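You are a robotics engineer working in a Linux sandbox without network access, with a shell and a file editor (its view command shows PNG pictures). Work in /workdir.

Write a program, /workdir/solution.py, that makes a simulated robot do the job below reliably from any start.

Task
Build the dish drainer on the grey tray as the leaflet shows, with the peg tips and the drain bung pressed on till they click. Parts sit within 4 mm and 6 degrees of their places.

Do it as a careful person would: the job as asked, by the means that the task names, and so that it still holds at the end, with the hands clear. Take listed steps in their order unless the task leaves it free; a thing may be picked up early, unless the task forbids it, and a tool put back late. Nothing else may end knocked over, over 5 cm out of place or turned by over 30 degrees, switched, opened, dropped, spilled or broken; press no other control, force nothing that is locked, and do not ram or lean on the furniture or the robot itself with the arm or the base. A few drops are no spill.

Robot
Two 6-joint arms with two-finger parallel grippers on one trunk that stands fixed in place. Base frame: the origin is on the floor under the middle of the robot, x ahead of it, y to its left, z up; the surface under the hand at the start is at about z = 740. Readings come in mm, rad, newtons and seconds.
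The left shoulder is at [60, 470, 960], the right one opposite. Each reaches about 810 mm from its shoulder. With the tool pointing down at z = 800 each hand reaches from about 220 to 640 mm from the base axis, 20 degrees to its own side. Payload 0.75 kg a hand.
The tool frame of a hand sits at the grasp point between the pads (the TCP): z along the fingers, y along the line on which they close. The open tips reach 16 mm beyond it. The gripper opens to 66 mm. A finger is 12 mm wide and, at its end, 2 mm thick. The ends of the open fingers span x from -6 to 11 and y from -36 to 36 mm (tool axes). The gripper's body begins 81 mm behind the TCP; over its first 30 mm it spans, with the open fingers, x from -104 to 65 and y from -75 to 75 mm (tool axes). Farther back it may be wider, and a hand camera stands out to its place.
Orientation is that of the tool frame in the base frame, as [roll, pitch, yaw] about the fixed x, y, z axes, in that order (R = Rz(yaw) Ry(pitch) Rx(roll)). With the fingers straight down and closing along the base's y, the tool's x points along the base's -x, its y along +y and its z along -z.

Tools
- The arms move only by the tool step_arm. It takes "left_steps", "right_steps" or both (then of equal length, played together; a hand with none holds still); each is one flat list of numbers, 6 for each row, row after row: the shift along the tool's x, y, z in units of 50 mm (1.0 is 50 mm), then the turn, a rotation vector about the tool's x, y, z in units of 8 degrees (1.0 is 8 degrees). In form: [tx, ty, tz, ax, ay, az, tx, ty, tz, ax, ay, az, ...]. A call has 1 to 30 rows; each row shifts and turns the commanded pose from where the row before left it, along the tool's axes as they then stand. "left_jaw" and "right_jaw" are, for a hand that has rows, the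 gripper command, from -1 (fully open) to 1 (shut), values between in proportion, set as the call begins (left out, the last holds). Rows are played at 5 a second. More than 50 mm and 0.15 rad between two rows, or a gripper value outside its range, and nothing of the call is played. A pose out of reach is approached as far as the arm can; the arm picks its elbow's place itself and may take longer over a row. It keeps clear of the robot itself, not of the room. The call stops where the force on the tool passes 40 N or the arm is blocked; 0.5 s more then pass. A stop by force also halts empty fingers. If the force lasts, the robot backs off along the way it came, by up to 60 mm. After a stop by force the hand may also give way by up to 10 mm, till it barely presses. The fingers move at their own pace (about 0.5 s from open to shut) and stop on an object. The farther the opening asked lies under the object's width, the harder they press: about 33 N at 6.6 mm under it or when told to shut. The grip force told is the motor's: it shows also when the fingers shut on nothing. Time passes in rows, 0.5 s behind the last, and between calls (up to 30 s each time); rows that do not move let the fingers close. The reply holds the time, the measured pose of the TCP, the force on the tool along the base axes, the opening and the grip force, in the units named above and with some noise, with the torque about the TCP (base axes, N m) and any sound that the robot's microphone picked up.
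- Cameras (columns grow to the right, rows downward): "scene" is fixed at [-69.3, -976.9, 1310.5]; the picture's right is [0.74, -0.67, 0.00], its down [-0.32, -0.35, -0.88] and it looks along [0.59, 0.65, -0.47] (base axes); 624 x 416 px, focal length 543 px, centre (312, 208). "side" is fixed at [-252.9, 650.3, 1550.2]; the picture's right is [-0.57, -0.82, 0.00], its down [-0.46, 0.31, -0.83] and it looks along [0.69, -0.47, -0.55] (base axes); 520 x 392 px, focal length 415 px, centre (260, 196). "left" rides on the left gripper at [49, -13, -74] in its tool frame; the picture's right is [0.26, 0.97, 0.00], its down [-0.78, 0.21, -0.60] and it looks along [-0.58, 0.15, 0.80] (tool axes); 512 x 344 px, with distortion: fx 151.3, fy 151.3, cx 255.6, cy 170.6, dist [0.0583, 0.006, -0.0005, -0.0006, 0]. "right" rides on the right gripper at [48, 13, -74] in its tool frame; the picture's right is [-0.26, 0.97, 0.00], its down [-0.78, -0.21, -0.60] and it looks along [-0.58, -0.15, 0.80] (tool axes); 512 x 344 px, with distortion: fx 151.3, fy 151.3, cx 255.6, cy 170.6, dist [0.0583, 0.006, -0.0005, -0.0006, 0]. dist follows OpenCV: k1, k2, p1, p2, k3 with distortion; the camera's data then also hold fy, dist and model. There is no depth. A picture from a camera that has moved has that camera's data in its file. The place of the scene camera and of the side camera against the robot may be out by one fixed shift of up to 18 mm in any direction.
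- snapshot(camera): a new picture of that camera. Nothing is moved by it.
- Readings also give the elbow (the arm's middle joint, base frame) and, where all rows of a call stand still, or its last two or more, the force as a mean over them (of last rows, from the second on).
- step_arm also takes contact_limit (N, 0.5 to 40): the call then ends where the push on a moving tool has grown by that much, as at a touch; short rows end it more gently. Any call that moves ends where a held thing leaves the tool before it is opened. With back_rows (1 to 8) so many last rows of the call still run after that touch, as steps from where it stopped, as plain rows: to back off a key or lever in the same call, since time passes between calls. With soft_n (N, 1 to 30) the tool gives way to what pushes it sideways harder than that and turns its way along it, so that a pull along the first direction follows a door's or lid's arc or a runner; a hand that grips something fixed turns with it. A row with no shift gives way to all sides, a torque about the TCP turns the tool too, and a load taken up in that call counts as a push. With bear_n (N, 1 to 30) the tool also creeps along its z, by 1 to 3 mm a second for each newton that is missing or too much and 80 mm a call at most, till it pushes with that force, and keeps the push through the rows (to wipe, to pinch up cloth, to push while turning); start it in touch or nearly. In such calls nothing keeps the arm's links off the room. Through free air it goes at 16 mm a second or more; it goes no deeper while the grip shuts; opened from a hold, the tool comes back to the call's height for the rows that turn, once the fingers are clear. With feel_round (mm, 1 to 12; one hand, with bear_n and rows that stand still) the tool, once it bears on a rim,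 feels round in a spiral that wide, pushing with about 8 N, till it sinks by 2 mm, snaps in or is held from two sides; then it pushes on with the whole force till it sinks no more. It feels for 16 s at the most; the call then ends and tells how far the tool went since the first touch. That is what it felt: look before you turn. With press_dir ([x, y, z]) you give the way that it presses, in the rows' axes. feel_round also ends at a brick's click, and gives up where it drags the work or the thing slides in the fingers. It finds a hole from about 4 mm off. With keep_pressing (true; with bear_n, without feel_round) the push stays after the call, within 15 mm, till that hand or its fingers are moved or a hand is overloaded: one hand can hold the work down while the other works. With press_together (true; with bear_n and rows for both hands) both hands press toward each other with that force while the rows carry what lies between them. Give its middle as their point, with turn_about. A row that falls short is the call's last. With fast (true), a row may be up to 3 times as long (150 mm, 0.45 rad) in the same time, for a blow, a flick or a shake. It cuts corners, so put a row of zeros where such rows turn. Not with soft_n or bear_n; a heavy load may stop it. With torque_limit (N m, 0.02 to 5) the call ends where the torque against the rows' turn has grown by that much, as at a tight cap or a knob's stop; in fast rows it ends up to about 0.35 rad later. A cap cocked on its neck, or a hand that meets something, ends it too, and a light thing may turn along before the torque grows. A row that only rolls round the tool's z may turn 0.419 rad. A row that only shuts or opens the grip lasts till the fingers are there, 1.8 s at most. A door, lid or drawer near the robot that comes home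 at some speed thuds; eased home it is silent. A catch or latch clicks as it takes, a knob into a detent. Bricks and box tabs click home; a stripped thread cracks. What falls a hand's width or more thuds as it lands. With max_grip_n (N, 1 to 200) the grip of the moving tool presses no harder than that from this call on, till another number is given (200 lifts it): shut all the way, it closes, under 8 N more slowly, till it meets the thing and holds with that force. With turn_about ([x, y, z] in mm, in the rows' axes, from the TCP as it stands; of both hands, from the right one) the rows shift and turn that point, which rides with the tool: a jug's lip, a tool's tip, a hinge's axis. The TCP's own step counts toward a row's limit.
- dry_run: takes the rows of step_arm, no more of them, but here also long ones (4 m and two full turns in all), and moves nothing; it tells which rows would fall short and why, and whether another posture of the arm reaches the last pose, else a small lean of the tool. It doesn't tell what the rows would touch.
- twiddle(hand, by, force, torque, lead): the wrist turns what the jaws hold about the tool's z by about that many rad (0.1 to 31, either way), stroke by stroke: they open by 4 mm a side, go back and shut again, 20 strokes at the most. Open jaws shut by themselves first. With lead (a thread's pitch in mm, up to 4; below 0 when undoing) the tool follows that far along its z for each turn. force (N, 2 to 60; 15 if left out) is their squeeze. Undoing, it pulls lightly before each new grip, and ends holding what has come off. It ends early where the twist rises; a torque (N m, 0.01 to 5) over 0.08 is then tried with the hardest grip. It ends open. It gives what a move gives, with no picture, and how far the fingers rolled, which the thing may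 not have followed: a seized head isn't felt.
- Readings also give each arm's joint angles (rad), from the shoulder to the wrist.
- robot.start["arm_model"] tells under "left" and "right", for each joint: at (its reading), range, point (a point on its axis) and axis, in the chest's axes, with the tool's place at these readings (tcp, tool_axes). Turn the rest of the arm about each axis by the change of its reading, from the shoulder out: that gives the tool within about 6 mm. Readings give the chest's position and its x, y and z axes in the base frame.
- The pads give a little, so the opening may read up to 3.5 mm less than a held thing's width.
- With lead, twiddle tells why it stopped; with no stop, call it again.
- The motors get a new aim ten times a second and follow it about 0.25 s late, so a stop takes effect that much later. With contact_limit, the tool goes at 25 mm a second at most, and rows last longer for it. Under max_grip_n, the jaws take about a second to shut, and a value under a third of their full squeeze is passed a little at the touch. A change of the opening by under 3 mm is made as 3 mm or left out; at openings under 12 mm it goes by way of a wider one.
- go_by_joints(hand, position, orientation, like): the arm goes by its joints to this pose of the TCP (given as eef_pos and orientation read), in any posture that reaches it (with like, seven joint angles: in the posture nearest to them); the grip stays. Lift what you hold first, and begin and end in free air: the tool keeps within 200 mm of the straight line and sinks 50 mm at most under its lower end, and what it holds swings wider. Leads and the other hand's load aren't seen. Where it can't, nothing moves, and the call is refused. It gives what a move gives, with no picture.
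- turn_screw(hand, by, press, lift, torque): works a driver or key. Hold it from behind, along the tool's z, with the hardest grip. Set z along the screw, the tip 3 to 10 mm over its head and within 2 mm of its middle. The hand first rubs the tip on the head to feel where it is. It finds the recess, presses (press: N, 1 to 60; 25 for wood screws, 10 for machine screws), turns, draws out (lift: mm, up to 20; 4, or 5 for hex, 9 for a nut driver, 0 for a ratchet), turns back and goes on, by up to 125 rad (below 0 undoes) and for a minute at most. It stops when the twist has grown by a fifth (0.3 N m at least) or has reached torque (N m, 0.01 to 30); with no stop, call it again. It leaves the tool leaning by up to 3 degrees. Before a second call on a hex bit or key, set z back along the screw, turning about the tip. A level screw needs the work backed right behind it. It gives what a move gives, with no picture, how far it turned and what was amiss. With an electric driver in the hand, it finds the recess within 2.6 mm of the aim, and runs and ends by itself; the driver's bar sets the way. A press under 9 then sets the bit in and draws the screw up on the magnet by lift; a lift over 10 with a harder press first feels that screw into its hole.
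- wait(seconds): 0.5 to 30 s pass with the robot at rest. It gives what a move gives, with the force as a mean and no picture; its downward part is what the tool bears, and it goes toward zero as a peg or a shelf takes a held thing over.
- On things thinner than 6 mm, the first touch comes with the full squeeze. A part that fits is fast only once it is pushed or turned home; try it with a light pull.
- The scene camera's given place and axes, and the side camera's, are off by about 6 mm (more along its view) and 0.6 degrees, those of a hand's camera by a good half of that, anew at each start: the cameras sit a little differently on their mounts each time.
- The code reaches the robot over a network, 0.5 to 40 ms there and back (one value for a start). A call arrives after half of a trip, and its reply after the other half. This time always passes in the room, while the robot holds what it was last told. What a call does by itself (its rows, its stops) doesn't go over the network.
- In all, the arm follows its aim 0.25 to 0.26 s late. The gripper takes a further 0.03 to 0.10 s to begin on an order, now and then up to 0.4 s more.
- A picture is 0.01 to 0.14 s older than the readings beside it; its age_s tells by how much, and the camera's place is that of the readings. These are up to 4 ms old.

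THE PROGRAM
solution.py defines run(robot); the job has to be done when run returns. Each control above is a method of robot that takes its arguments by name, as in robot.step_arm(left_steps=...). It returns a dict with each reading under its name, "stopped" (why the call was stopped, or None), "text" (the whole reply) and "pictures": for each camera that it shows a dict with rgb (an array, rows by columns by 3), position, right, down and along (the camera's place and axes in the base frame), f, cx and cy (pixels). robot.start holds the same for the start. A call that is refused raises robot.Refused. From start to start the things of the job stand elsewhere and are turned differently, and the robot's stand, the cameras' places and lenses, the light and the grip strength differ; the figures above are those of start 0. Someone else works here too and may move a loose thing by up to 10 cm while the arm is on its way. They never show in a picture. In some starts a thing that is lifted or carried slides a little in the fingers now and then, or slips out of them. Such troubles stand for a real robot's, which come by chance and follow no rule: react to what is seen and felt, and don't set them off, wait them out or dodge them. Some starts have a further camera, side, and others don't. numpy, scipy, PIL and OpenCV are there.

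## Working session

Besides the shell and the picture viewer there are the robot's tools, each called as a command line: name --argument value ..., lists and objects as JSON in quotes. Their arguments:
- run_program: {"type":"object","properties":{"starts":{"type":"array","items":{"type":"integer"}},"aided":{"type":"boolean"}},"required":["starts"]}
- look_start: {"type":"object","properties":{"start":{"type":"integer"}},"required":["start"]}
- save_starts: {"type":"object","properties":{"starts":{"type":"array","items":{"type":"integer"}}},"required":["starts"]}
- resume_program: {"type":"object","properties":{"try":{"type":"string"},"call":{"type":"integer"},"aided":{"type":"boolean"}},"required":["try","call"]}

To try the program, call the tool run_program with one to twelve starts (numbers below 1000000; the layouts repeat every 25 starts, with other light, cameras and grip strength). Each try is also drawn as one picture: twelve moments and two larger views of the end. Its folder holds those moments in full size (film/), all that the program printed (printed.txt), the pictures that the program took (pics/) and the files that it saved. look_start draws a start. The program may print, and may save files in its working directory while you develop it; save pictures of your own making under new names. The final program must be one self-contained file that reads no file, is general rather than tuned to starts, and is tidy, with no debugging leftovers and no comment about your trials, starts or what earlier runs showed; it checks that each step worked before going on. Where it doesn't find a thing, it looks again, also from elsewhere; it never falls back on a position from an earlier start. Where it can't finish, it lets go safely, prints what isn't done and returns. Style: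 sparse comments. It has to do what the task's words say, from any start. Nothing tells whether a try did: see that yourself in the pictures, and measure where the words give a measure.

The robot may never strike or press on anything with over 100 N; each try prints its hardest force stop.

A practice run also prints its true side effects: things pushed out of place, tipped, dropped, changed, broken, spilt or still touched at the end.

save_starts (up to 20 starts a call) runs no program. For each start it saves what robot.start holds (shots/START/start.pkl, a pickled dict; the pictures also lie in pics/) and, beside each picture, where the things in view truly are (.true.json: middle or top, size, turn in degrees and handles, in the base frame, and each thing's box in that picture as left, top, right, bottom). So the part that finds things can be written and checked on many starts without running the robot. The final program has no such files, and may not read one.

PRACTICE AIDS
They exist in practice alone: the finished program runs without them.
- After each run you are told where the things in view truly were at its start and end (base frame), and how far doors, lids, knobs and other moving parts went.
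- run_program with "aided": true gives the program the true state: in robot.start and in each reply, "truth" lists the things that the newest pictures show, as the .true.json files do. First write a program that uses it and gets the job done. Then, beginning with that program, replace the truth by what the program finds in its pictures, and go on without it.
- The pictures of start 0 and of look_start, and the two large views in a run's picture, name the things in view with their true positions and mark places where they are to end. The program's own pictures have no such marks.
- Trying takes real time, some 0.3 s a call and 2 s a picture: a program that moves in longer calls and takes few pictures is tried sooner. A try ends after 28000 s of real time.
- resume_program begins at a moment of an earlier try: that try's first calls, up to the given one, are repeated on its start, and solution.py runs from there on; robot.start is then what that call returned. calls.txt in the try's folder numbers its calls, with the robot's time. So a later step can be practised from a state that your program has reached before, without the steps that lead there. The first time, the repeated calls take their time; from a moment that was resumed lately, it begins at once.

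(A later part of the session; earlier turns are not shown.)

```bash
cd /workdir; cat dev/src/d_links.py dev/src/e_find.py dev/src/f_arm.py dev/src/g_solid.py
```

```text
JOINTS = [0, 1, 3, 4, 5, 6]


def about(axis, angle):
    """Stacked turns about the y axis (1) or the z axis (2)."""
    T = np.zeros(np.shape(angle) + (4, 4)) + np.eye(4)
    i, j = (axis + 1) % 3, (axis + 2) % 3
    T[..., i, i] = T[..., j, j] = np.cos(angle)
    T[..., j, i] = np.sin(angle)
    T[..., i, j] = -T[..., j, i]
    return T


def read_pose(reply, hand):
    return pose(reply[hand + '_eef_pos'], Rotation.from_euler('xyz', reply[hand + '_orientation']).as_rotvec())


class Links:
    """An arm's geometry. Its joints turn about z, y, y, z, y and z."""

    def __init__(self, start, hand):
        model = start['arm_model'][hand]
        at, axes, limits, points = (np.array(model[key])[JOINTS] for key in ('at', 'axis', 'range', 'point'))
        shoulder, elbow, wrist = points[[1, 2, 4]]
        self.signs = np.sign([axes[0, 2], 1, 1, axes[3] @ (wrist - elbow), 1, axes[5] @ (model['tcp'] - wrist)])
        self.low, self.high = np.sort(limits * self.signs[:, None]).T
        self.shoulder = shoulder + np.round(start['chest position'], -1)
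        self.upper = (elbow - shoulder) @ (about(2, at[0] * self.signs[0]) @ about(1, at[1]))[:3, :3] * [1, 0, 1]
        self.fore, self.palm = norm(wrist - elbow), norm(model['tcp'] - wrist)
        self.steps = pose([self.shoulder, 0 * EZ, self.upper, EZ * self.fore, 0 * EZ, 0 * EZ])

    def chain(self, q):
        """The frames of the six joints and of the tool."""
        frames = [np.eye(4)]
        for i, axis in enumerate((2, 1, 1, 2, 1, 2)):
            frames.append(frames[-1] @ self.steps[i] @ about(axis, q[..., i]))
        return np.stack(frames[1:] + [frames[-1] @ pose(EZ * self.palm)], -3)

    def tool(self, q):
        return self.chain(q)[..., 6, :, :]

    def twists(self, q):
        frames = self.chain(q)
        return screw(frames[range(6), :3, (2, 1, 1, 2, 1, 2)], frames[:6, :3, 3])

    def jacobian(self, q):
        """Speed of the TCP and spin of the tool for each joint."""
        result = self.twists(q)
        result[:3] += np.cross(result[3:].T, self.tool(q)[:3, 3]).T
        return result

    def solve(self, T):
        """Joint angles for tool poses, with the elbow up; the elbow is straight where the arm falls short."""
        way = T[..., :3, 3] - T[..., :3, 2] * self.palm - self.shoulder
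        length, kink = norm(self.upper), np.arctan2(self.upper[0], self.upper[2])
        bend = np.arccos(np.clip((dot(way, way) - length ** 2 - self.fore ** 2) / (2 * length * self.fore), -1, 1))
        waist = np.arctan2(way[..., 1], way[..., 0])
        lift = np.arctan2(norm(way[..., :2]), way[..., 2]) - kink
        lift = lift - np.arctan2(self.fore * np.sin(bend), length + self.fore * np.cos(bend))
        R = about(1, -lift - bend - kink) @ about(2, -waist) @ T
        return np.stack([waist, lift, bend + kink, np.arctan2(R[..., 1, 2], R[..., 0, 2]),
                         np.arccos(np.clip(R[..., 2, 2], -1, 1)), np.arctan2(R[..., 2, 1], -R[..., 2, 0])], -1)

    def refine(self, q, T):
        """Coarse joint readings, refined by the finer reading of the pose."""
        weight = np.array([10] * 3 + [1500] * 3)
        rows = np.vstack([self.jacobian(q) * weight[:, None], np.eye(6) * 400])
        return q + np.linalg.lstsq(rows, np.r_[np.r_[offset(self.tool(q), T)] * weight, np.zeros(6)], rcond=None)[0]

    def angles(self, reply, hand):
        return self.refine(np.array(reply[hand + '_joint angles'])[JOINTS] * self.signs, read_pose(reply, hand))

    def weight_torques(self, q):
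        """Roughly what the links' weight does at each joint, in N m."""
        frames = self.chain(q)
        points, axes = frames[:, :3, 3], frames[range(6), :3, (2, 1, 1, 2, 1, 2)]
        middles = np.array([points[1] + points[2], points[2] + points[4], 1.2 * points[4] + 0.8 * points[6]]) / 2
        borne = (np.arange(6)[:, None] < [2, 4, 6]) * [0.8, 1.0, 1.0] * 9.81e-3
        return (borne * np.cross(middles - points[:6, None], axes[:, None])[..., 2]).sum(1)
def lying(kind, turn):
    """The pose in which a thing, turned so, touches a surface at height 0."""
    T = pose(turn=turn)
    marks, probes = moved_marks(SHAPES[kind].marks, T), SHAPES[kind].probes
    lowest = min(marks[:, 2].min(), (carry(T, probes[:, :3])[:, 2] - probes[:, 3]).min())
    middle = (marks[:, :3].min(0) + marks[:, :3].max(0)) / 2
    return pose((-middle[0], -middle[1], -lowest)) @ T


RESTS = {kind: [(lying(kind, EX * tilt * DEG), span) for tilt, span in ways] for kind, ways in {
    'tray': [(0, FULL)], 'hoop rail': [(0, np.pi), (90, np.pi)], 'peg rail': [(0, np.pi), (90, np.pi)],
    'hoop': [(90, FULL)], 'peg': [(90, np.pi)], 'tip': [(0, 0), (180, 0), (90, FULL)], 'bung': [(0, 0), (180, 0), (90, FULL)],
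    'cup': [(0, 0), (90, FULL)], 'strainer': [(0, 0), (100.5, FULL)]}.items()}
RESTS.update(bench=[(pose(), 30 * DEG)], holder=[(lying('holder', 0 * EX), 90 * DEG)])
SNAPPING = ('tip', 'bung')
ROUND = SNAPPING + ('cup', 'strainer')
LEANS = {kind: [(pose(turn=EZ * yaw) @ lying(kind, EX * tilt * DEG), 0.04 * (tilt > 0) + 0.2 * (tilt > 120 and kind not in SNAPPING))
                for tilt in range(0, 181, 15) for yaw in np.linspace(0, FULL, int(23 * np.sin(tilt * DEG)) + 1, endpoint=False)]
         for kind in ROUND}
UNSEEN = 30
CHROMA = (np.eye(3) - 1 / 3) * np.sqrt(2) + 1 / (3 * np.sqrt(3))


def from_above(kind, rest, count):
    """Some of the edges that a thing at rest shows from above: points, outward bearings and tints."""
    marks, eye = SHAPES[kind].marks, np.array([1.0, 2, 1e4])
    points, along, tint, facing = outline(moved_marks(marks, rest), eye, EZ)
    shown = (facing > 0) & (np.abs(along[:, 2]) < 0.5) & ~hidden(eye, points, [placed(kind, rest, -0.3)])
    ways = (shown * np.sqrt(marks[:, 13]))[:, None] * along[:, :2] ** 2
    share = np.cumsum(ways @ ways.sum(0) ** -0.5)
    pick = np.searchsorted(share, (np.arange(count) + 0.5) / count * share[-1])
    return points[pick], np.arctan2(-along[pick, 0], along[pick, 1]), np.where('rail' in kind, BRIGHT, tint[pick])


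class Mosaic:
    """The edges of some frozen views, laid on level planes, in which things are sought."""

    def __init__(self, views, low, high, cell=2.5):
        self.views, self.cell, self.layers, self.guesses = views, cell, {}, {}
        self.grid = np.moveaxis(np.mgrid[low[0]:high[0]:cell, low[1]:high[1]:cell], 0, -1).astype(np.float32)

    def layer(self, z):
        """At each cell: the edges' mean doubled direction, their mean change of colour, and if it was seen."""
        if z not in self.layers:
            points = np.dstack([self.grid, np.full(self.grid.shape[:2], z, np.float32)])
            total, weights = np.zeros(points.shape[:2] + (14,), np.float32), np.zeros(points.shape[:2], np.float32)
            for view in self.views:
                seen = carry(inv(view.camera.T).astype(np.float32), points)
                pixels = view.project(seen).astype(np.float32)
                weight = cv2.remap(view.clear, pixels, None, cv2.INTER_NEAREST) * (seen[..., 2] > 20)
                if not weight.any():
                    continue
                weight = weight / (dot(seen, seen) / (view.focal[0] * (view.camera.T[2, 3] - z)) + 1) ** 3
                flat = cv2.remap(np.log(smoothed(view) + 40) @ CHROMA.astype(np.float32), pixels, None, cv2.INTER_LINEAR)
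                flat = cv2.GaussianBlur(flat, (0, 0), 0.6)
                gx, gy = (cv2.Sobel(flat, cv2.CV_32F, i, 1 - i, scale=1 / 8) for i in (0, 1))
                xx, yy = dot(gx, gx)[..., None], dot(gy, gy)[..., None]
                faint, bold = (1 / np.sqrt(xx + yy + floor ** 2) for floor in (0.03, 0.2))
                total += np.dstack([(xx - yy) * faint ** 2, 2 * dot(gx, gy)[..., None] * faint ** 2,
                                    gx * faint, gy * faint, gx * bold, gy * bold]) * weight[..., None]
                weights += weight
            self.layers[z] = np.moveaxis(total * 127 / (weights[..., None] + 1e-9), -1, 0).round().astype(np.int8, order='C'), weights > 0
        return self.layers[z]

    def response(self, z, bearing, tint):
        """From 0 to 255 at each cell: how much it is like an edge with that outward bearing and tint."""
        fields, seen = self.layer(z)

        def mixed(first, weights):
            return sum(field * np.float32(weight / 127) for field, weight in zip(fields[first:], weights))

        strength = np.maximum(mixed(0, [np.cos(2 * bearing), np.sin(2 * bearing)]), 0)
        agrees = mixed(8 if tint == RED else 2, -np.outer([np.cos(bearing), np.sin(bearing)], unit(TINTS[tint] @ CHROMA)).ravel())
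        strength = agrees if tint == RED else strength * (0.8 if tint == ANY else np.clip(0.55 + 1.5 * agrees, 0.1, 1))
        return np.where(seen, np.uint8(strength.clip(0, 1) * 255), np.uint8(UNSEEN))

    def seek(self, kind, rest, span, floor, count, allowed=1):
        """The likeliest poses of a thing that lies so on a surface at that height, with their scores."""
        points, bearings, tints = from_above(kind, rest, 120 if kind in ('tray', 'bench') else 56)
        radius = norm(points[:, :2]).max()
        pad, (rows, columns) = int(radius / self.cell) + 2, self.grid.shape[:2]
        heights = np.round((points[:, 2] + floor) / 4) * 4
        best, best_yaw, maps = np.zeros((rows, columns), np.float32), np.zeros((rows, columns), np.float32), {}
        for yaw in np.linspace(-span / 2, span / 2, int(span * radius / self.cell / 1.3) + 1, endpoint=False):
            cells = np.round(carry(pose(turn=EZ * yaw), points)[:, :2] / self.cell).astype(int) + pad
            total = np.zeros((rows, columns), np.uint16)
            for (i, j), z, sector, tint in zip(cells, heights, np.round((bearings + yaw) / FULL * 24) % 24, tints):
                if (z, sector, tint) not in maps:
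                    maps[z, sector, tint] = np.pad(self.response(z, sector * FULL / 24, tint), pad, constant_values=UNSEEN)
                total += maps[z, sector, tint][i:i + rows, j:j + columns]
            best_yaw[total > best] = yaw
            np.maximum(best, total, out=best)
        best *= allowed / np.float32(255 * len(points))
        found = []
        for _ in range(count):
            i, j = np.unravel_index(best.argmax(), best.shape)
            found.append((best[i, j], pose((*self.grid[i, j], floor), EZ * best_yaw[i, j]) @ rest))
            near = (self.grid - self.grid[i, j]) @ about(2, best_yaw[i, j])[:2, :2]
            best[(np.abs(near) < np.maximum(np.abs(points[:, :2]).max(0) * 0.6, 12)).all(-1)] = 0
        return found
OFFSETS = np.array([15, 10, 10, 45, 25, 50]) * 1e-3
WANDER = 1.2e-3
SAG = np.array([0, 2.72, 1.45, 12, 10, 0]) * 1e-3
FRICTION, LOAD_FRICTION = np.array([2.7, 6.8, 8.8, 3.4, 5, 2.8]) * 1e-3, np.array([0, 1.58, 0, 0, 0, 0]) * 1e-3
GIVE = np.array([6, 4, 4.4, 40, 25, 60]) * 1e-3
OPEN = 66.0


def camera_pose(picture):
    return from_axes(picture['position'], picture['right'], picture['down'], picture['along'])


def eased(length, step):
    """Shares of a way for rows that start and end gently."""
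    count = int(length / step) + 1 + (length > 0.5 * step) + (length > 2 * step)
    speed = np.minimum(np.minimum(np.arange(count), np.arange(count)[::-1]) + 1, 3)
    return np.cumsum(speed) / speed.sum()


class Arm:
    """An arm as a frame of the map, which holds what has to be added to the joint readings."""

    def __init__(self, world, hand):
        start = world.robot.start
        self.world, self.hand, self.links = world, hand, Links(start, hand)
        self.states, self.errors = world.allot(12), np.zeros(12)
        world.reset(self.states, np.r_[OFFSETS, [WANDER] * 6])
        self.aim = self.reading = self.links.angles(start, hand)
        self.held, self.grip, self.misses, self.turning, self.trim = None, None, 0, np.zeros(6), np.zeros(6)
        picture = world.picture(hand)
        self.mount = inv(read_pose(start, hand)) @ camera_pose(picture)
        self.camera = Frame(world, self, self.mount, [3.5] * 3 + [0.008] * 3)
        self.lens = View(picture, self.camera)
        self.fingers = [Thing(world, kind, self, pose(), [0.1, 0.2, 0.1] + [0.001] * 3) for kind in ('finger+', 'finger-')]
        self.fingers[0].margin = self.fingers[1].margin = 1.5
        self.width = 0
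        world.owners += [self, self.camera]
        self.read(start)

    @property
    def bias(self):
        return self.errors[:6] + self.errors[6:]

    def correct(self, change):
        self.errors = self.errors + change
        self.q = self.reading + self.bias
        self.T = self.links.tool(self.q)
        self.joint_twists = None

    def twists(self):
        if self.joint_twists is None:
            self.joint_twists = np.tile(self.links.twists(self.q), 2)
        result = np.zeros((6, len(self.world.cov)))
        result[:, self.states] = self.joint_twists
        return result

    def turn_to(self, reading):
        """Takes new joint readings; the part of the errors that goes with the posture fades."""
        kept, cov, states = np.exp(-norm(reading - self.reading) / 0.6), self.world.cov, self.states[6:]
        cov[states, :] *= kept
        cov[:, states] *= kept
        cov[states, states] += WANDER ** 2 * (1 - kept ** 2)
        self.reading = reading
        self.correct(np.r_[np.zeros(6), self.errors[6:] * (kept - 1)])

    def read(self, reply):
        self.turn_to(self.links.angles(reply, self.hand))
        for finger, side in zip(self.fingers, (1, -1)):
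            finger.local = pose(EY * side * (reply[self.hand + '_width'] - self.width) / 2) @ finger.local
        self.width = reply[self.hand + '_width']
        self.force = np.array(reply.get(self.hand + '_mean force', reply[self.hand + '_ft_force']))

    def snapshot(self):
        picture = self.world.picture(self.hand)
        self.turn_to(self.links.refine(self.reading, camera_pose(picture) @ inv(self.mount)))
        view = View(picture, self.camera)
        view.reading, view.fingers, view.blockers = self.reading, self.fingers, self.world.other(self).parts(4)
        return view

    def parts(self, margin=0):
        return hand_parts(self.width, self.T, margin) + [placed('forearm', self.links.chain(self.q)[2], margin)]

    def aim_for(self, q, turning):
        """The joint command that brings the arm to q against its sag and its friction."""
        load = self.links.weight_torques(q)
        return q - self.bias - SAG * load + (FRICTION + LOAD_FRICTION * np.abs(load)) * np.tanh(turning / 7e-4)

    def push_for(self, force, at):
        """What to add to the joint command for the arm to press with that force at that point."""
        return GIVE * (self.links.twists(self.q).T @ np.r_[force, np.cross(at, force)]) * 1e-3

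    def jump(self, aim):
        """Sets the joint command outright, for short moves that have to be exact."""
        T = self.links.tool(aim)
        try:
            reply = self.world.call('go_by_joints', hand=self.hand, position=T[:3, 3].tolist(),
                                    orientation=Rotation.from_matrix(T[:3, :3]).as_euler('xyz').tolist(),
                                    like=np.insert(aim * self.links.signs, 2, 0).tolist())
        except self.world.robot.Refused:
            return self.play(np.linspace(self.aim, aim, 4)[[1, 2, 3, 3]])
        self.aim = aim
        return reply

    def anchor(self):
        """Makes the command known again, and lets the arm rest where it is."""
        self.jump(self.aim_for(self.q, np.zeros(6)))

    def settle(self, T, back):
        """Comes to a pose from a little way back, so that every joint ends turning one known way, and learns the miss."""
        q = self.links.solve(T)
        ahead = q - self.links.solve(pose(back) @ T)
        self.turning = np.where(ahead < 0, -1.0, 1.0)
        self.jump(self.aim_for(q - self.turning * np.maximum(np.abs(ahead), 0.003), -self.turning))
        self.advance(T)
        self.trim = np.clip(self.trim + q - self.q, -0.015, 0.015)

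    def advance(self, T, extra=0):
        """Goes on the way it settled."""
        return self.jump(self.aim_for(self.links.solve(T), self.turning) + self.trim + extra)

    def bear_along(self, poses, forces, at):
        """Goes on from a touch through the poses, pressing at a point with a force for each."""
        aims, path = [], self.links.solve(np.array(poses))
        for last, q, force in zip(path, path[1:], forces):
            self.turning = np.where(np.abs(q - last) > 1e-3, np.sign(q - last), self.turning)
            aims.append(self.aim_for(q, self.turning) + self.trim + self.push_for(force, at))
        return self.play(np.array(aims))

    def play(self, aims, opening=None, **options):
        """Sends joint commands as rows; a stop ends it."""
        if opening is not None:
            options[self.hand + '_jaw'] = float(np.clip(1 - 2 * opening / OPEN, -1, 1))
        aims = np.vstack([np.linspace(a, b, int(self.span(a, b) / 42) + 2)[1:] for a, b in zip([self.aim, *aims], aims)])
        for first in range(0, len(aims), 30):
            poses = self.links.tool(np.vstack([self.aim, aims[first:first + 30]]))
            steps = inv(poses[:-1]) @ poses[1:]
            rows = np.hstack([steps[:, :3, 3] / 50, rotvec(steps) / (8 * DEG)]).round(6)
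            reply = self.world.call('step_arm', **{self.hand + '_steps': rows.ravel().tolist()}, **options)
            self.aim = aims[first:first + 30][-1]
            if reply['stopped']:
                break
        return reply

    def follow(self, path, opening=None, rest=1, **options):
        """Goes through true joint angles, one row each."""
        aims, last, turning, self.trim = [], self.q, np.zeros(6), np.zeros(6)
        for q in path:
            turning = q - last if (q != last).any() else turning
            aims.append(self.aim_for(q, turning))
            last = q
        return self.play(np.array(aims + aims[-1:] * rest), opening, **options)

    def nearest(self, T):
        """Joint angles for the pose, or for one near it that is within easy reach."""
        way = T[:3, 3] - T[:3, 2] * self.links.palm - self.links.shoulder
        q = self.links.solve(pose(-unit(way) * max(norm(way) - 585, 0)) @ T)
        q[4] = max(q[4], 0.3)
        return q

    def span(self, start, end):
        """How far the tool goes between two postures; a turn counts as its arc at 300 mm."""
        poses = self.links.tool(np.linspace(start, end, 13))
        steps = inv(poses[:-1]) @ poses[1:]
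        return 12 * max(norm(steps[:, :3, 3]).max(), 300 * norm(rotvec(steps)).max())

    def swing(self, start, end, step=34):
        """Joint angles on the straight way between two postures."""
        return list(start + (end - start) * eased(max(self.span(start, end), 150 * np.abs(end - start).max()), step)[:, None])

    def line(self, start, end, step=20):
        """Joint angles on the straight way between two tool poses."""
        shift, turn = offset(start, end)
        shares = eased(max(norm(shift), 300 * norm(turn)), step)
        return list(self.links.solve(np.array([blend(start, end, share) for share in shares])))
class Solid:
    """Some placed shapes as one body, for telling how far it is from others."""

    def __init__(self, things):
        rods, planes, probes = [np.zeros((0, 7))], [], [np.zeros((0, 4))]
        for thing in things:
            T, shape = thing.T, thing.shape
            rods.append(np.c_[carry(T, shape.rods[:, :3]), carry(T, shape.rods[:, 3:6]), shape.rods[:, 6]])
            planes += [hull @ inv(T) for hull in shape.hulls]
            probes.append(np.c_[carry(T, shape.probes[:, :3]), shape.probes[:, 3]])
        rods, self.probes = np.vstack(rods), np.vstack(probes).astype(np.float32)
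        self.centres, self.radii = ((rods[:, :3] + rods[:, 3:6]) / 2).astype(np.float32), rods[:, 6].astype(np.float32)
        self.halves, self.axes = norm(rods[:, :3] - self.centres).astype(np.float32), unit(rods[:, :3] - self.centres).astype(np.float32)
        self.planes = np.vstack(planes + [[0, 0, 0, 999]]).astype(np.float32)
        self.firsts = np.cumsum([0] + [len(hull) for hull in planes])

    def distance(self, points):
        points = points.astype(np.float32)
        result = np.maximum.reduceat(self.planes[:, :3] @ points.T + self.planes[:, 3:], self.firsts).min(0)
        if len(self.radii):
            along = points @ self.axes.T - dot(self.centres, self.axes)
            square = dot(points, points)[:, None] - 2 * points @ self.centres.T + dot(self.centres, self.centres) - along ** 2
            result = np.minimum(result, np.maximum(np.sqrt(np.abs(square)) - self.radii, np.abs(along) - self.halves).min(1))
        return result

    def gap(self, other, T):
        """The distance to another solid that is carried by T."""
        theirs, ours = carry(T, other.probes[:, :3]), self.probes
        ours = ours[((ours[:, :3] > theirs.min(0) - 30) & (ours[:, :3] < theirs.max(0) + 30)).all(1)]
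        return min((self.distance(theirs) - other.probes[:, 3]).min(),
                   (other.distance(carry(inv(T), ours[:, :3])) - ours[:, 3]).min(initial=99))
```

```bash
cd /workdir; cat dev/src/h_world.py dev/src/i_plan.py
```

```text
DOWN = pose(turn=EY * np.pi)
HOOP_SLOTS = [pose((0, y, 4)) for y in range(-85, 86, 34)]
PEG_SLOTS = [pose((-126, y, 4)) for y in (-65, 0, 65)]
LOOSE = {'cup': 1, 'strainer': 1, 'peg rail': 1, 'hoop rail': 2, 'tip': 3, 'bung': 1}
SEARCH_LOW, SEARCH_HIGH = np.array([-360, -860]), np.array([190, 230])


def hand_pose(place, yaw=0, lean=0, toward=0):
    """The tool pointing down, turned by yaw and then leaning its tip toward a bearing; in degrees."""
    axis = np.array([np.sin(toward * DEG), -np.cos(toward * DEG), 0])
    return pose(place, axis * lean * DEG) @ pose(turn=EZ * yaw * DEG) @ DOWN


def middle(thing):
    return carry(thing.T, thing.shape.middle)


def spine(kind):
    """Points well inside a thing."""
    return SHAPES[kind].middle + np.linspace(-70, 70, 5)[:, None] * EX * ('rail' in kind) + EZ * 43 * (kind == 'hoop')


def inside(T, points, low, high):
    """How far inside a rectangle of a level frame the points lie."""
    local = (points[..., :2] - T[:2, 3]) @ T[:2, :2]
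    return np.minimum(local - low, high - local).min(-1)


class World(Chart):
    """The map of the robot, the bench and the parts."""

    def __init__(self, robot):
        super().__init__()
        self.robot, self.arms, self.handled, self.clicks = robot, [], set(), 0
        self.left, self.right = self.arms = [Arm(self, hand) for hand in ('left', 'right')]
        self.mat = self.holder = self.tray = None

    def picture(self, camera):
        return self.robot.snapshot(camera=camera)['pictures'][camera]

    def call(self, tool, **arguments):
        reply = getattr(self.robot, tool)(**arguments)
        self.clicks += 'snap' in reply['text']
        for arm in self.arms:
            arm.read(reply)
        return reply

    def other(self, arm):
        return self.left if arm is self.right else self.right

    def parts(self, kind):
        return [thing for thing in self.things if thing.kind == kind]

    def family(self, things):
        """The things and all that rests on them."""
        carried = [t for t in self.things if t.parent in things and t not in things and not t.lost]
        return self.family(list(things) + carried) if carried else list(things)

    def known(self, without=()):
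        """The loose things whose places are known."""
        found = self.family([self.mat] + [arm.held for arm in self.arms if arm.held])
        return [t for t in found[1:] if t not in without]

    def on_mat(self, points):
        return inside(self.mat.T, points, (D.mat_x0, D.mat_y0), (D.mat_x1, D.mat_y1))

    def over_tray(self, points):
        return inside(self.tray.T, points, (-D.rim_x, -D.rim_y), (D.rim_x, D.rim_y)) > 0

    def find_bench(self):
        picture = self.picture('scene')
        view = View(picture, SimpleNamespace(T=camera_pose(picture)))
        T = Mosaic([view], (100, -950), (850, 550), 5).seek('bench', *RESTS['bench'][0], MAT_Z, 1)[0][1]
        self.mat = Thing(self, 'mat', None, T, [15, 15, 1, 0.0005, 0.0005, 0.015])
        self.holder = Thing(self, 'holder', self.mat, pose(), [0.7, 0.7, 0.1, 0.0005, 0.0005, 0.003])
        for kind, slots in (('hoop', HOOP_SLOTS), ('peg', PEG_SLOTS)):
            for T in slots:
                Thing(self, kind, self.holder, T, [0.5, 0.5, 0.2, 0.01, 0.01, 0.005])

    def freeze(self, view):
        """A view to seek things in: what the known things explain is left out."""
        shown = self.visible(view, [self.mat] + self.known())
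        return view.frozen(self.mat, np.vstack([view.trace(marks, inv(view.camera.T) @ t.T)[1] for t, marks in shown.items()]))

    def calibrate(self, arm, views, things):
        """Learns an arm's errors from pictures it has taken, and returns those that agree with the map, frozen."""
        now, agreed = arm.reading, []
        for view in views:
            arm.turn_to(view.reading)
            if self.register(view, things):
                agreed.append(view)
        frozen = []
        for view in agreed:
            arm.turn_to(view.reading)
            self.fit(view, things, spreads=(1.5, 1, 1), keep=False)
            frozen.append(self.freeze(view))
        arm.turn_to(now)
        return frozen

    def find_mount(self, arm, views):
        """Places the hand camera by the fingers, which stay sharp in the mean of its pictures."""
        view = copy.copy(views[0])
        view.rgb = sum(v.rgb / len(views) for v in views)
        return self.register(view, arm.fingers, good=1, least=0.55, tries=4)

    def best_views(self, thing, views, T, count):
        """The views that show most of a thing at that pose, and how much of it each would show."""
        shown = [2 * view.trace(thing.shape.marks[::2], inv(view.camera.T) @ T)[3].sum() for view in views]
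        return {views[i]: shown[i] for i in np.argsort(shown)[::-1][:count] if shown[i] > 4}

    def judge(self, thing, views, T, tilt=0, parent=None):
        """Fits a thing near a guessed pose, and tells how well it matches."""
        sigma = [2.5, 2.5, 0.3, 0.001, 0.001, 0.03] + np.array([7, 7, 22, 1, 1, 0.3]) * tilt
        back = inv((parent or self.mat).T)
        thing.attach(parent or self.mat, back @ T, sigma, carry(back @ T, thing.shape.middle))
        results, views = [], self.best_views(thing, views, T, 4)
        for view in views:
            moved = self.search(view, [thing], 700) if tilt and not results else None
            self.fit(view, [thing], moved, (3, 2, 1.5, 1))
            results.append(copy.copy(thing))
        return quality(results) * min(sum(result.shown for result in results) / (0.5 * sum(views.values()) + 1e-6), 1)

    def guesses(self, kind, mosaic, others):
        """Poses in which the mosaic may show a thing of that kind, the likeliest first, with a doubt for each."""
        if kind not in mosaic.guesses:
            mosaic.guesses[kind] = [
                [(score, 0.08 * (number > 0) + 0.04 * (height > 0), self.top_outward(kind, T))
                 for score, T in mosaic.seek(kind, rest, span, self.mat.T[2, 3] + height, 10, allowed) if score > 0]
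                for number, (rest, span) in enumerate(RESTS[kind]) for height, allowed in self.floors(kind, mosaic.grid)]
        ranked = []
        for peaks in mosaic.guesses[kind]:
            free = [peak for peak in peaks if others.distance(carry(peak[2], spine(kind))).min() > 2]
            ranked += [(0.03 * rank + doubt * (1 + ('rail' in kind)) - score, doubt, T) for rank, (score, doubt, T) in enumerate(free)]
        return [entry[1:] for entry in sorted(ranked, key=lambda entry: entry[0])]

    def floors(self, kind, grid):
        """The heights at which things can lie, and where."""
        on_table = (inside(self.mat.T, grid, (-305, -1200), (600, 1200)) > 0) & (kind not in ('tray', 'holder'))
        floors = [(0, self.on_mat(grid) > -15), (TABLE_Z - MAT_Z, on_table & (self.on_mat(grid) < 25))]
        if kind in self.handled:
            on_tray = self.over_tray(grid)
            floors += [(5, on_tray), (22, inside(self.holder.T, grid, (D.ho_x0, -D.ho_y), (D.ho_x1, D.ho_y)) > 0), (27, on_tray)]
        return [(height, allowed) for height, allowed in floors if allowed.any()]

    def top_outward(self, kind, T):
        """A rail on its side is taken to have rolled off the mat."""
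        flipped = 'rail' in kind and np.diff(self.on_mat(carry(T, np.outer([-20, 40], EZ))))[0] > 1
        return T @ spin(EX * np.pi, SHAPES[kind].middle) if flipped and T[2, 2] < 0.5 else T

    def postures(self, thing, views, T):
        """Out of all the ways a round thing can lean, the likeliest at the place of pose T, with a doubt for each."""
        point, views = carry(T, thing.shape.middle), self.best_views(thing, views, T, 3)
        shifts = np.mgrid[-6:7, -6:7, :1].reshape(3, -1).T * (1.2 + thing.shape.size / 30)
        found = []
        for (height, _), (rest, doubt) in itertools.product(self.floors(thing.kind, point[None]), LEANS[thing.kind]) if views else ():
            T = pose((*point[:2], self.mat.T[2, 3] + height)) @ rest
            votes, shown = map(sum, zip(*(view.votes(thing.kind, T, shifts, 1.6) for view in views)))
            found.append((votes.max() / (shown + 3) - doubt / 2, doubt, pose(shifts[votes.argmax()]) @ T))
        chosen = []
        for _, doubt, T in sorted(found, key=lambda entry: -entry[0]):
            if len(chosen) < 7 and all(T[:3, 2] @ other[:3, 2] < 0.95 or norm(T[:3, 3] - other[:3, 3]) > 7 for _, other in chosen):
                chosen.append((doubt, T))
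        return chosen

    def find(self, thing, mosaic, enough=0.8):
        """Seeks a lost thing in all the ways it can lie, and leaves it where it matches best; returns how well."""
        others, results = Solid(self.known(self.family([thing])) + [placed('room', self.mat.T)]), []

        def weigh(doubt, T, tilt=0, parent=None):
            score = self.judge(thing, mosaic.views, T, tilt, parent) - doubt
            free = parent or others.distance(carry(thing.T, spine(thing.kind))).min() > 0
            results.append((score * bool(free), thing.T, self.save()))

        def best():
            return max(results, key=lambda result: result[0])

        weigh(0, thing.T, 0.01, None if thing.parent is self.mat else thing.parent)
        for i, guess in enumerate(self.guesses(thing.kind, mosaic, others)[:10]):
            if i < 3 or best()[0] < 0.9:
                weigh(*guess)
        places = []
        for _, T, _ in sorted(results, key=lambda result: -result[0]) if thing.kind not in ('tray', 'holder') else ():
            if len(places) < 3 and all(norm(carry(T, thing.shape.middle) - carry(other, thing.shape.middle)) > 15 for other in places):
                places.append(T)
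                if best()[0] < 0.95:
                    weigh(0.04 + 0.06 * (thing.kind not in ROUND) + 0.06 * (T[2, 2] < 0.8), T, 0.2)
        for T in places:
            for doubt, leaning in self.postures(thing, mosaic.views, T) if thing.kind in ROUND and best()[0] < enough else ():
                weigh(doubt, leaning, 0.08)
            enough = min(enough, 0.8)
        self.restore(best()[2])
        thing.loosen([1, 1, 0, 0, 0, 0.01])
        return best()[0]
PLAY = 13.0
BACK = pose(-EZ * 45)
NEVER = 1e3
CRUISE_Z = 850
WAYS = [(pose([EZ * up, -EZ * back]), wanted, most) for up, back, wanted, most in (
    (0, 0, 5, NEVER), (0, 20, 7, NEVER), (20, 0, 10, NEVER), (0, 45, 12, NEVER), (60, 0, 18, 4), (50, 45, 18, 4))]


@functools.lru_cache(None)
def hand_solid(opening):
    return Solid(hand_parts(opening))


def blindness(arm, kind, grip):
    """How far out, in mm, the foot of a thing that is held so may still be after a look."""
    marks, mount, pinch = SHAPES[kind].marks, arm.camera.local, EZ * grip.depth
    back = inv(grip.T @ mount)
    seen, pixels, normals, weight, _ = arm.lens.trace(marks, back)
    weight *= ~hidden(0 * EZ, seen, hand_parts(grip.width, inv(mount), 2)[1:] + [placed(kind, back, -0.3)])
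    push = arm.lens.pushes(seen, pixels, normals) @ mount[:3, :3].T
    rows = np.hstack([push, cross(carry(mount, seen) - pinch, push)])
    rows -= weight @ rows / (weight.sum() + 3)
    cov = inv(np.diag(1 / np.square([2, 0.5, 2, 0.04, 0.06, 0.04])) + rows.T * weight @ rows / 1.6 ** 2)
    feet = carry(inv(grip.T), marks[marks[:, 2] < 1, :3][::4]) - pinch
    moves = [grip.T[:2, :3] @ np.hstack([np.eye(3), cross(np.eye(3), foot).T]) for foot in feet]
    return np.sqrt(max(np.trace(move @ cov @ move.T) for move in moves))


def clumsiness(arm, kind, grip):
    """The cost of a grip for fitting a thing: its foot has to be seen, and a push must not turn it in the fingers."""
    if 'rail' in kind:
        return 0
    lever = norm(carry(grip.T, EZ * grip.depth)[:2])
    return min(12 * max(blindness(arm, kind, grip) - (0.65 if kind == 'hoop' else 1.25), 0) ** 2, 30) + (lever / 22) ** 2


@functools.lru_cache(None)
def usual_clumsiness(arm, kind):
    return [clumsiness(arm, kind, grip) for grip in GRIPS[kind]]


def make_grips(kind, depth, spots, rolls, leans, plays=(PLAY,)):
    """Ways to pinch a thing. A spot is a point, the axis round which the hand may roll, the width there and a cost."""
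    grips, body = [], Solid([placed(kind, pose())])
    for (point, axis, width, cost), roll, lean, play in itertools.product(spots, rolls, leans, plays):
        T = pose(point, np.multiply(axis, roll * DEG)) @ pose(turn=EY * lean * DEG) @ DOWN @ pose(-EZ * depth)
        opening = min(width + play, OPEN)
        if min(body.gap(hand_solid(opening), T @ pose(-EZ * back)) for back in (0, 15)) > 1.5 and body.gap(hand_solid(width), T) > -1:
            slant = min(abs(lean), 180 - abs(lean))
            cost += (PLAY - play) / 3 + (slant / 60) ** 2 + max(lean, 0) / 60 * (lean < 90) + (kind == 'hoop') * (roll / 35) ** 2
            grips.append(SimpleNamespace(T=T, width=width, opening=opening, cost=cost, depth=depth))
    return grips


def round_grips(kind, depth, *spots):
    return make_grips(kind, depth, [(EZ * z, EX, width, cost) for z, width, cost in spots], [0], range(-165, 181, 15),
                      (PLAY, PLAY / 2) if kind in SNAPPING else (PLAY,))


def rail_grips(kind, width, height):
    return [grip for depth, cost in ((9, 0), (13, 1), (17.5, 2.5)) for grip in make_grips(
        kind, depth, [((x, 0, height / 2), EX, width, cost + (x / 45) ** 2) for x in (0, -30, 30, -60, 60)],
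        (0, 90, 180, 270), range(-45, 46, 15))]


HOOP_SPOTS = [((0, 0, 88), EX, 6, 0)] + [spot for side in (1, -1) for spot in (
    ((18 * side, 0, 88), EX, 6, 0.3), ((41.2 * side, 0, 81.2), unit(EX - EZ * side), 6, 1.0), ((48 * side, 0, 52), EZ, 6, 1.5))]
GRIPS = {'hoop rail': rail_grips('hoop rail', 22, 22), 'peg rail': rail_grips('peg rail', 26, 24),
         'hoop': make_grips('hoop', 7, HOOP_SPOTS, (0, -20, 20, -40, 40, -60, 60), range(-75, 76, 15))
         + make_grips('hoop', 14.8, HOOP_SPOTS, (-90, 90), range(-45, 46, 15)),
         'peg': round_grips('peg', 9, (102, 12, 0.8), (72, 12, 0.4), (44, 12, 0)) + round_grips('peg', 12, (85, 12, 3), (50, 12, 3)),
         'tip': round_grips('tip', 11, (8, 20, 0), (11, 20, 0.6)), 'bung': round_grips('bung', 11.5, (17.5, 12, 0), (7, 24, 3)),
         'cup': round_grips('cup', 8, (56, 56, 0), (40, 56, 0.3)), 'strainer': round_grips('strainer', 11, (84, 16, 0))}
TURNS = {kind: pose(turn=EZ * np.linspace(0, FULL, 2 if kind in ('hoop', 'hoop rail', 'peg rail') else 24, endpoint=False)[:, None])
         for kind in GRIPS}
MEETINGS = pose(np.array(list(itertools.product((340, 420), (-50, 0, 50), (950, 1010))))[np.arange(900) % 12],
                Rotation.random(900, random_state=1).as_rotvec())
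MAT_SPOTS = np.array([(x, y, 0.0) for x in range(-215, 40, 35) for y in range(-700, 100, 35)])
HOLDER_SPOTS = np.array([(-87, y, 22.0) for y in (-70, 0, 70)])
STOPS = {kind: [(ways[0][0], yaw) for yaw in ((0, np.pi / 2) if 'rail' in kind else (0,))]
         + [(ways[-1][0], yaw) for yaw in (np.arange(4) * np.pi / 2 if kind in SNAPPING else ())] for kind, ways in RESTS.items()}


def strain(arm, tools):
    """How awkward tool poses are for an arm; NEVER if it cannot take them."""
    links = arm.links
    q = links.solve(tools)
    reach = norm(tools[..., :3, 3] - tools[..., :3, 2] * links.palm - links.shoulder)
    spare = np.minimum(q - np.maximum(links.low, [-9, -9, -9, -1.9, 0.2, -9]), np.minimum(links.high, [9, 9, 2.7, 1.9, 9, 9]) - q).min(-1)
    cost = (np.maximum(reach - 520, 0) / 60) ** 2 + (np.maximum(0.5 - spare, 0) / 0.35) ** 2 + 0.1 * q[..., 3] ** 2 + 0.04 * q[..., 5] ** 2
    return np.where((reach < 597) & (spare > 0.1), cost + (np.maximum(reach - 585, 0) / 6) ** 2, NEVER)


def loaded(arm, opening):
    return Solid(hand_parts(opening) + ([placed(arm.held.kind, arm.held.local)] if arm.held else []))


def present_grip(arm):
    return SimpleNamespace(**{**vars(arm.grip), 'T': inv(arm.held.local)})


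def crowding(gap, wanted=5, most=NEVER):
    return most if gap < 1.2 else 1.25 * max(1 - gap / wanted, 0) ** 2


def raised(T, height):
    return pose(EZ * height) @ T


class Planner(World):
    """Finds grips, hand-overs and routes that keep clear of everything."""
    whim = 0  # chance share in the costs, so that a failed plan is not made again

    def scene(self, arm=None, without=()):
        """All that the arm could touch; with no arm, all but the hands and their loads."""
        loads = [a.held for a in self.arms if arm in (a, None)]
        things = [t for t in self.things if t.margin < 0 and t not in loads and t not in without and not t.lost]
        hands = [part for other in self.arms if arm not in (other, None) for part in other.parts()]
        return Solid(things + hands + [placed('room', self.mat.T), placed('stand', pose())])

    def offers(self, arm, thing, T, rise, grips=None, besides=0):
        """For each grip on the thing at pose T: what it costs the arm, besides other costs, and the tool's best pose."""
        grips, scene = grips or GRIPS[thing.kind], self.scene(without=[thing])
        tools = T @ TURNS[thing.kind] @ np.array([grip.T for grip in grips])[:, None]
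        awkward = np.max([strain(arm, t) for t in (tools, tools @ BACK, raised(tools, rise))], 0) + NEVER * (tools[..., 2, 2] > -0.2)
        awkward += np.reshape(besides, (-1, 1))
        costs, best = np.full(len(grips), NEVER), tools[:, 0].copy()
        for i, grip in enumerate(grips):
            for j in np.argsort(awkward[i]):
                tool, cost = tools[i, j], awkward[i, j]
                if cost >= costs[i]:
                    break
                for way, wanted, most in WAYS:
                    if cost < costs[i]:
                        cost += crowding(scene.gap(hand_solid(grip.opening), way[0] @ tool @ way[1]), wanted, most)
                if cost < costs[i]:
                    costs[i], best[i] = cost, tool
        return costs + [grip.cost for grip in grips] + self.whim * self.random.random(len(grips)), best

    def passes(self, kind, giver, holds, giving, taking):
        """Yields hand-overs, cheapest pairs of grips first: cost, the giver's grip's number, and how the thing is passed."""
        grips, turns, scene = GRIPS[kind], TURNS[kind][::1 + (len(TURNS[kind]) > 2)], self.scene()
        taker = self.other(giver)
        mine, theirs = np.argsort(giving)[:min((giving < NEVER).sum(), 60)], np.argsort(taking)[:min((taking < NEVER).sum(), 60)]
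        if not len(mine) or not len(theirs):
            return
        between = inv(np.array([holds[i].T for i in mine]))[:, None, None] @ turns @ np.array([grips[k].T for k in theirs])[:, None]
        costs = giving[mine, None, None] + taking[theirs, None] + 2 * np.maximum(between[..., 2, 2] + 0.3, 0) ** 2
        costs += NEVER * (between[..., 2, 2] > 0.5)
        for flat in np.argsort(costs, axis=None)[:min((costs < NEVER).sum(), 1500)]:
            at = np.unravel_index(flat, costs.shape)
            i, k = mine[at[0]], theirs[at[1]]
            gap = hand_solid(holds[i].opening).gap(hand_solid(grips[k].opening), between[at])
            if gap < 3:
                continue
            first = MEETINGS @ pose(-between[at][:3, 3] / 2)
            second = first @ between[at]
            awkward = sum(np.maximum(strain(arm, t), strain(arm, t @ BACK)) for arm, t in ((giver, first), (taker, second)))
            awkward += 0.5 * (1 - (first @ inv(holds[i].T))[:, 2, 2])
            for j in np.argsort(awkward)[:min((awkward < NEVER).sum(), 4)]:
                load = Solid(hand_parts(OPEN) + [placed(kind, inv(holds[i].T))])
                if min(scene.gap(load, first[j]), scene.gap(hand_solid(OPEN), second[j])) > 25:
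                    passing = SimpleNamespace(taker=taker, grip=grips[k], giving=first[j], taking=second[j])
                    yield costs[at] + awkward[j] + max(14 - gap, 0) ** 2 / 60, i, passing
                    break

    def setting(self, arm, thing, goal, rise, grips=None):
        """As offers, for a goal into which the thing has to be fitted."""
        besides = [clumsiness(arm, thing.kind, grip) for grip in grips] if grips else usual_clumsiness(arm, thing.kind)
        return self.offers(arm, thing, goal, rise, grips, besides)[0]

    def plan(self, thing, goal, rise):
        """The cheapest way to get the thing to the goal: who takes it how, and a first hand-over or stop if needed."""
        setting = {arm: self.setting(arm, thing, goal, rise) for arm in self.arms}
        holder = next((arm for arm in self.arms if arm.held is thing), None)
        starts = [SimpleNamespace(arm=holder, grips=[present_grip(holder)], costs=np.zeros(1), tools=[holder.T])] if holder else [
            SimpleNamespace(arm=arm, grips=GRIPS[thing.kind], costs=costs, tools=tools)
            for arm in self.arms for costs, tools in [self.offers(arm, thing, thing.T, 30)] if costs.min() < NEVER]
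        best = SimpleNamespace(cost=NEVER)
        for enough, ways in ((0, self.straight), (5, self.passed), (9, self.relayed), (20, self.passed_twice), (40, self.cleared)):
            for start in starts if best.cost > enough else ():
                for cost, i, more in ways(thing, start, goal, rise, setting):
                    if cost < best.cost:
                        best = SimpleNamespace(cost=cost, arm=start.arm, grip=start.grips[i], tool=start.tools[i], **more)
        return best if best.cost < NEVER else None

    def straight(self, thing, start, goal, rise, setting):
        arm = start.arm
        onward = self.setting(arm, thing, goal, rise, start.grips) + 12 * arm.misses if arm.held else setting[arm]
        yield (start.costs + onward).min(), np.argmin(start.costs + onward), {}

    def passed(self, thing, start, goal, rise, setting):
        other = self.other(start.arm)
        if thing.kind not in ('tip', 'bung'):
            for cost, i, passing in itertools.islice(self.passes(thing.kind, start.arm, start.grips, start.costs, setting[other]), 20):
                yield cost + 3, i, dict(passing=passing)

    def passed_twice(self, thing, start, goal, rise, setting):
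        own = np.array([grip.cost for grip in GRIPS[thing.kind]])
        if thing.kind not in ('tip', 'bung'):
            for cost, i, passing in itertools.islice(self.passes(thing.kind, start.arm, start.grips, start.costs, own), 12):
                for back in itertools.islice(self.passes(thing.kind, passing.taker, [passing.grip], np.zeros(1), setting[start.arm]), 1):
                    yield cost + back[0] + 6, i, dict(passing=passing)

    def spots(self, thing):
        """Places on the mat and on the packing block, and the room that the thing would have round it at each."""
        low, high = carry(self.mat.T, MAT_SPOTS), carry(self.holder.T, HOLDER_SPOTS)
        others = Solid(self.known([thing]))
        room = np.r_[others.distance(low + EZ * 3), Solid(self.known([thing, self.holder])).distance(high + EZ * 3)]
        spots = np.vstack([low, high])
        return spots, np.minimum(room, 0.7 * others.distance(spots + EZ * 75)) - norm(np.ptp(thing.shape.probes[:, :2], axis=0)) / 2

    def relayed(self, thing, start, goal, rise, setting):
        """Ways that lay the thing down at a free spot, from where either arm goes on."""
        spots, room = self.spots(thing)
        for taker in self.arms if thing.kind not in ('hoop', 'peg') else ():
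            far = np.max([norm(spots - arm.links.shoulder) for arm in (start.arm, taker)], 0).clip(480) - room.clip(0, 60)
            for j in np.argsort(np.where(room > 25, far, np.inf))[:3] if setting[taker].min() < NEVER else ():
                bearing = np.arctan2(*(spots[j] - taker.links.shoulder)[1::-1])
                for T in [pose(spots[j], EZ * (bearing + yaw)) @ rest for rest, yaw in STOPS[thing.kind]]:
                    costs = self.offers(start.arm, thing, T, 30, start.grips, start.costs)[0]
                    if costs.min() < NEVER:
                        onward = self.offers(taker, thing, T, 30, None, setting[taker])[0]
                        yield costs.min() + onward.min() + 4, np.argmin(costs), dict(stop=T)

    def cleared(self, thing, start, goal, rise, setting):
        """Ways that only get the thing out into the open."""
        spots, room = self.spots(thing)
        far = norm(spots - start.arm.links.shoulder).clip(480) - room.clip(0, 60)
        for j in np.argsort(np.where(room > 15, far, np.inf))[:2] if min(map(min, setting.values())) < NEVER else ():
            for (rest, _), yaw in itertools.product(RESTS[thing.kind], range(0, 360, 60)):
                T = pose(spots[j], EZ * yaw * DEG) @ rest
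                costs = self.offers(start.arm, thing, T, 30, start.grips, start.costs)[0]
                yield costs.min() + 35, np.argmin(costs), dict(stop=T)

    def route(self, arm, goal, opening, care):
        """Joint angles that lead the hand and its load to the goal's, clear of the scene, or None."""
        body, scene, links = loaded(arm, opening), self.scene(arm), arm.links
        ends = links.tool(np.array([arm.q, goal]))
        room = [min(scene.gap(body, T), 25) for T in ends]

        def lowest(tools):
            return (carry(tools, body.probes[:, :3])[..., 2] - body.probes[:, 3]).min(-1)

        def clear(path):
            tools = links.tool(np.array(path))
            away = norm(tools[:, :3, 3] - ends[:, None, :3, 3])
            aside = norm(tools[:, :2, 3] - ends[:, None, :2, 3])
            high = lowest(tools) > np.minimum((lowest(ends)[:, None] + 0.7 * care * aside - 25).min(0), CRUISE_Z)
            needed = np.minimum((np.array(room)[:, None] + 0.2 * care * (away - 25).clip(0) - 3).min(0), 6 + 16 * care)
            return high.all() and all(scene.gap(body, T) > least for T, least in zip(tools, needed))

        def stops(T, q):
            found = [(0, q)]
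            for up, back in ((50, 0), (40, 50), (100, 0), (90, 70), (160, 30), (140, 120), (230, 100)):
                via = arm.nearest(raised(T, up) @ pose(-EZ * back))
                if strain(arm, links.tool(via)) < NEVER and clear(arm.swing(q, via, 15)):
                    found.append((up + back, via))
            return found

        if clear(arm.swing(arm.q, goal, 15)):
            return arm.swing(arm.q, goal)
        pairs = itertools.product(stops(ends[0], arm.q), stops(ends[1], goal))
        for (_, a), (_, b) in sorted(pairs, key=lambda pair: pair[0][0] + pair[1][0])[1:]:
            if clear(arm.swing(a, b, 15)):
                return [q for start, end in ((arm.q, a), (a, b), (b, goal)) if start is not end for q in arm.swing(start, end)]
```

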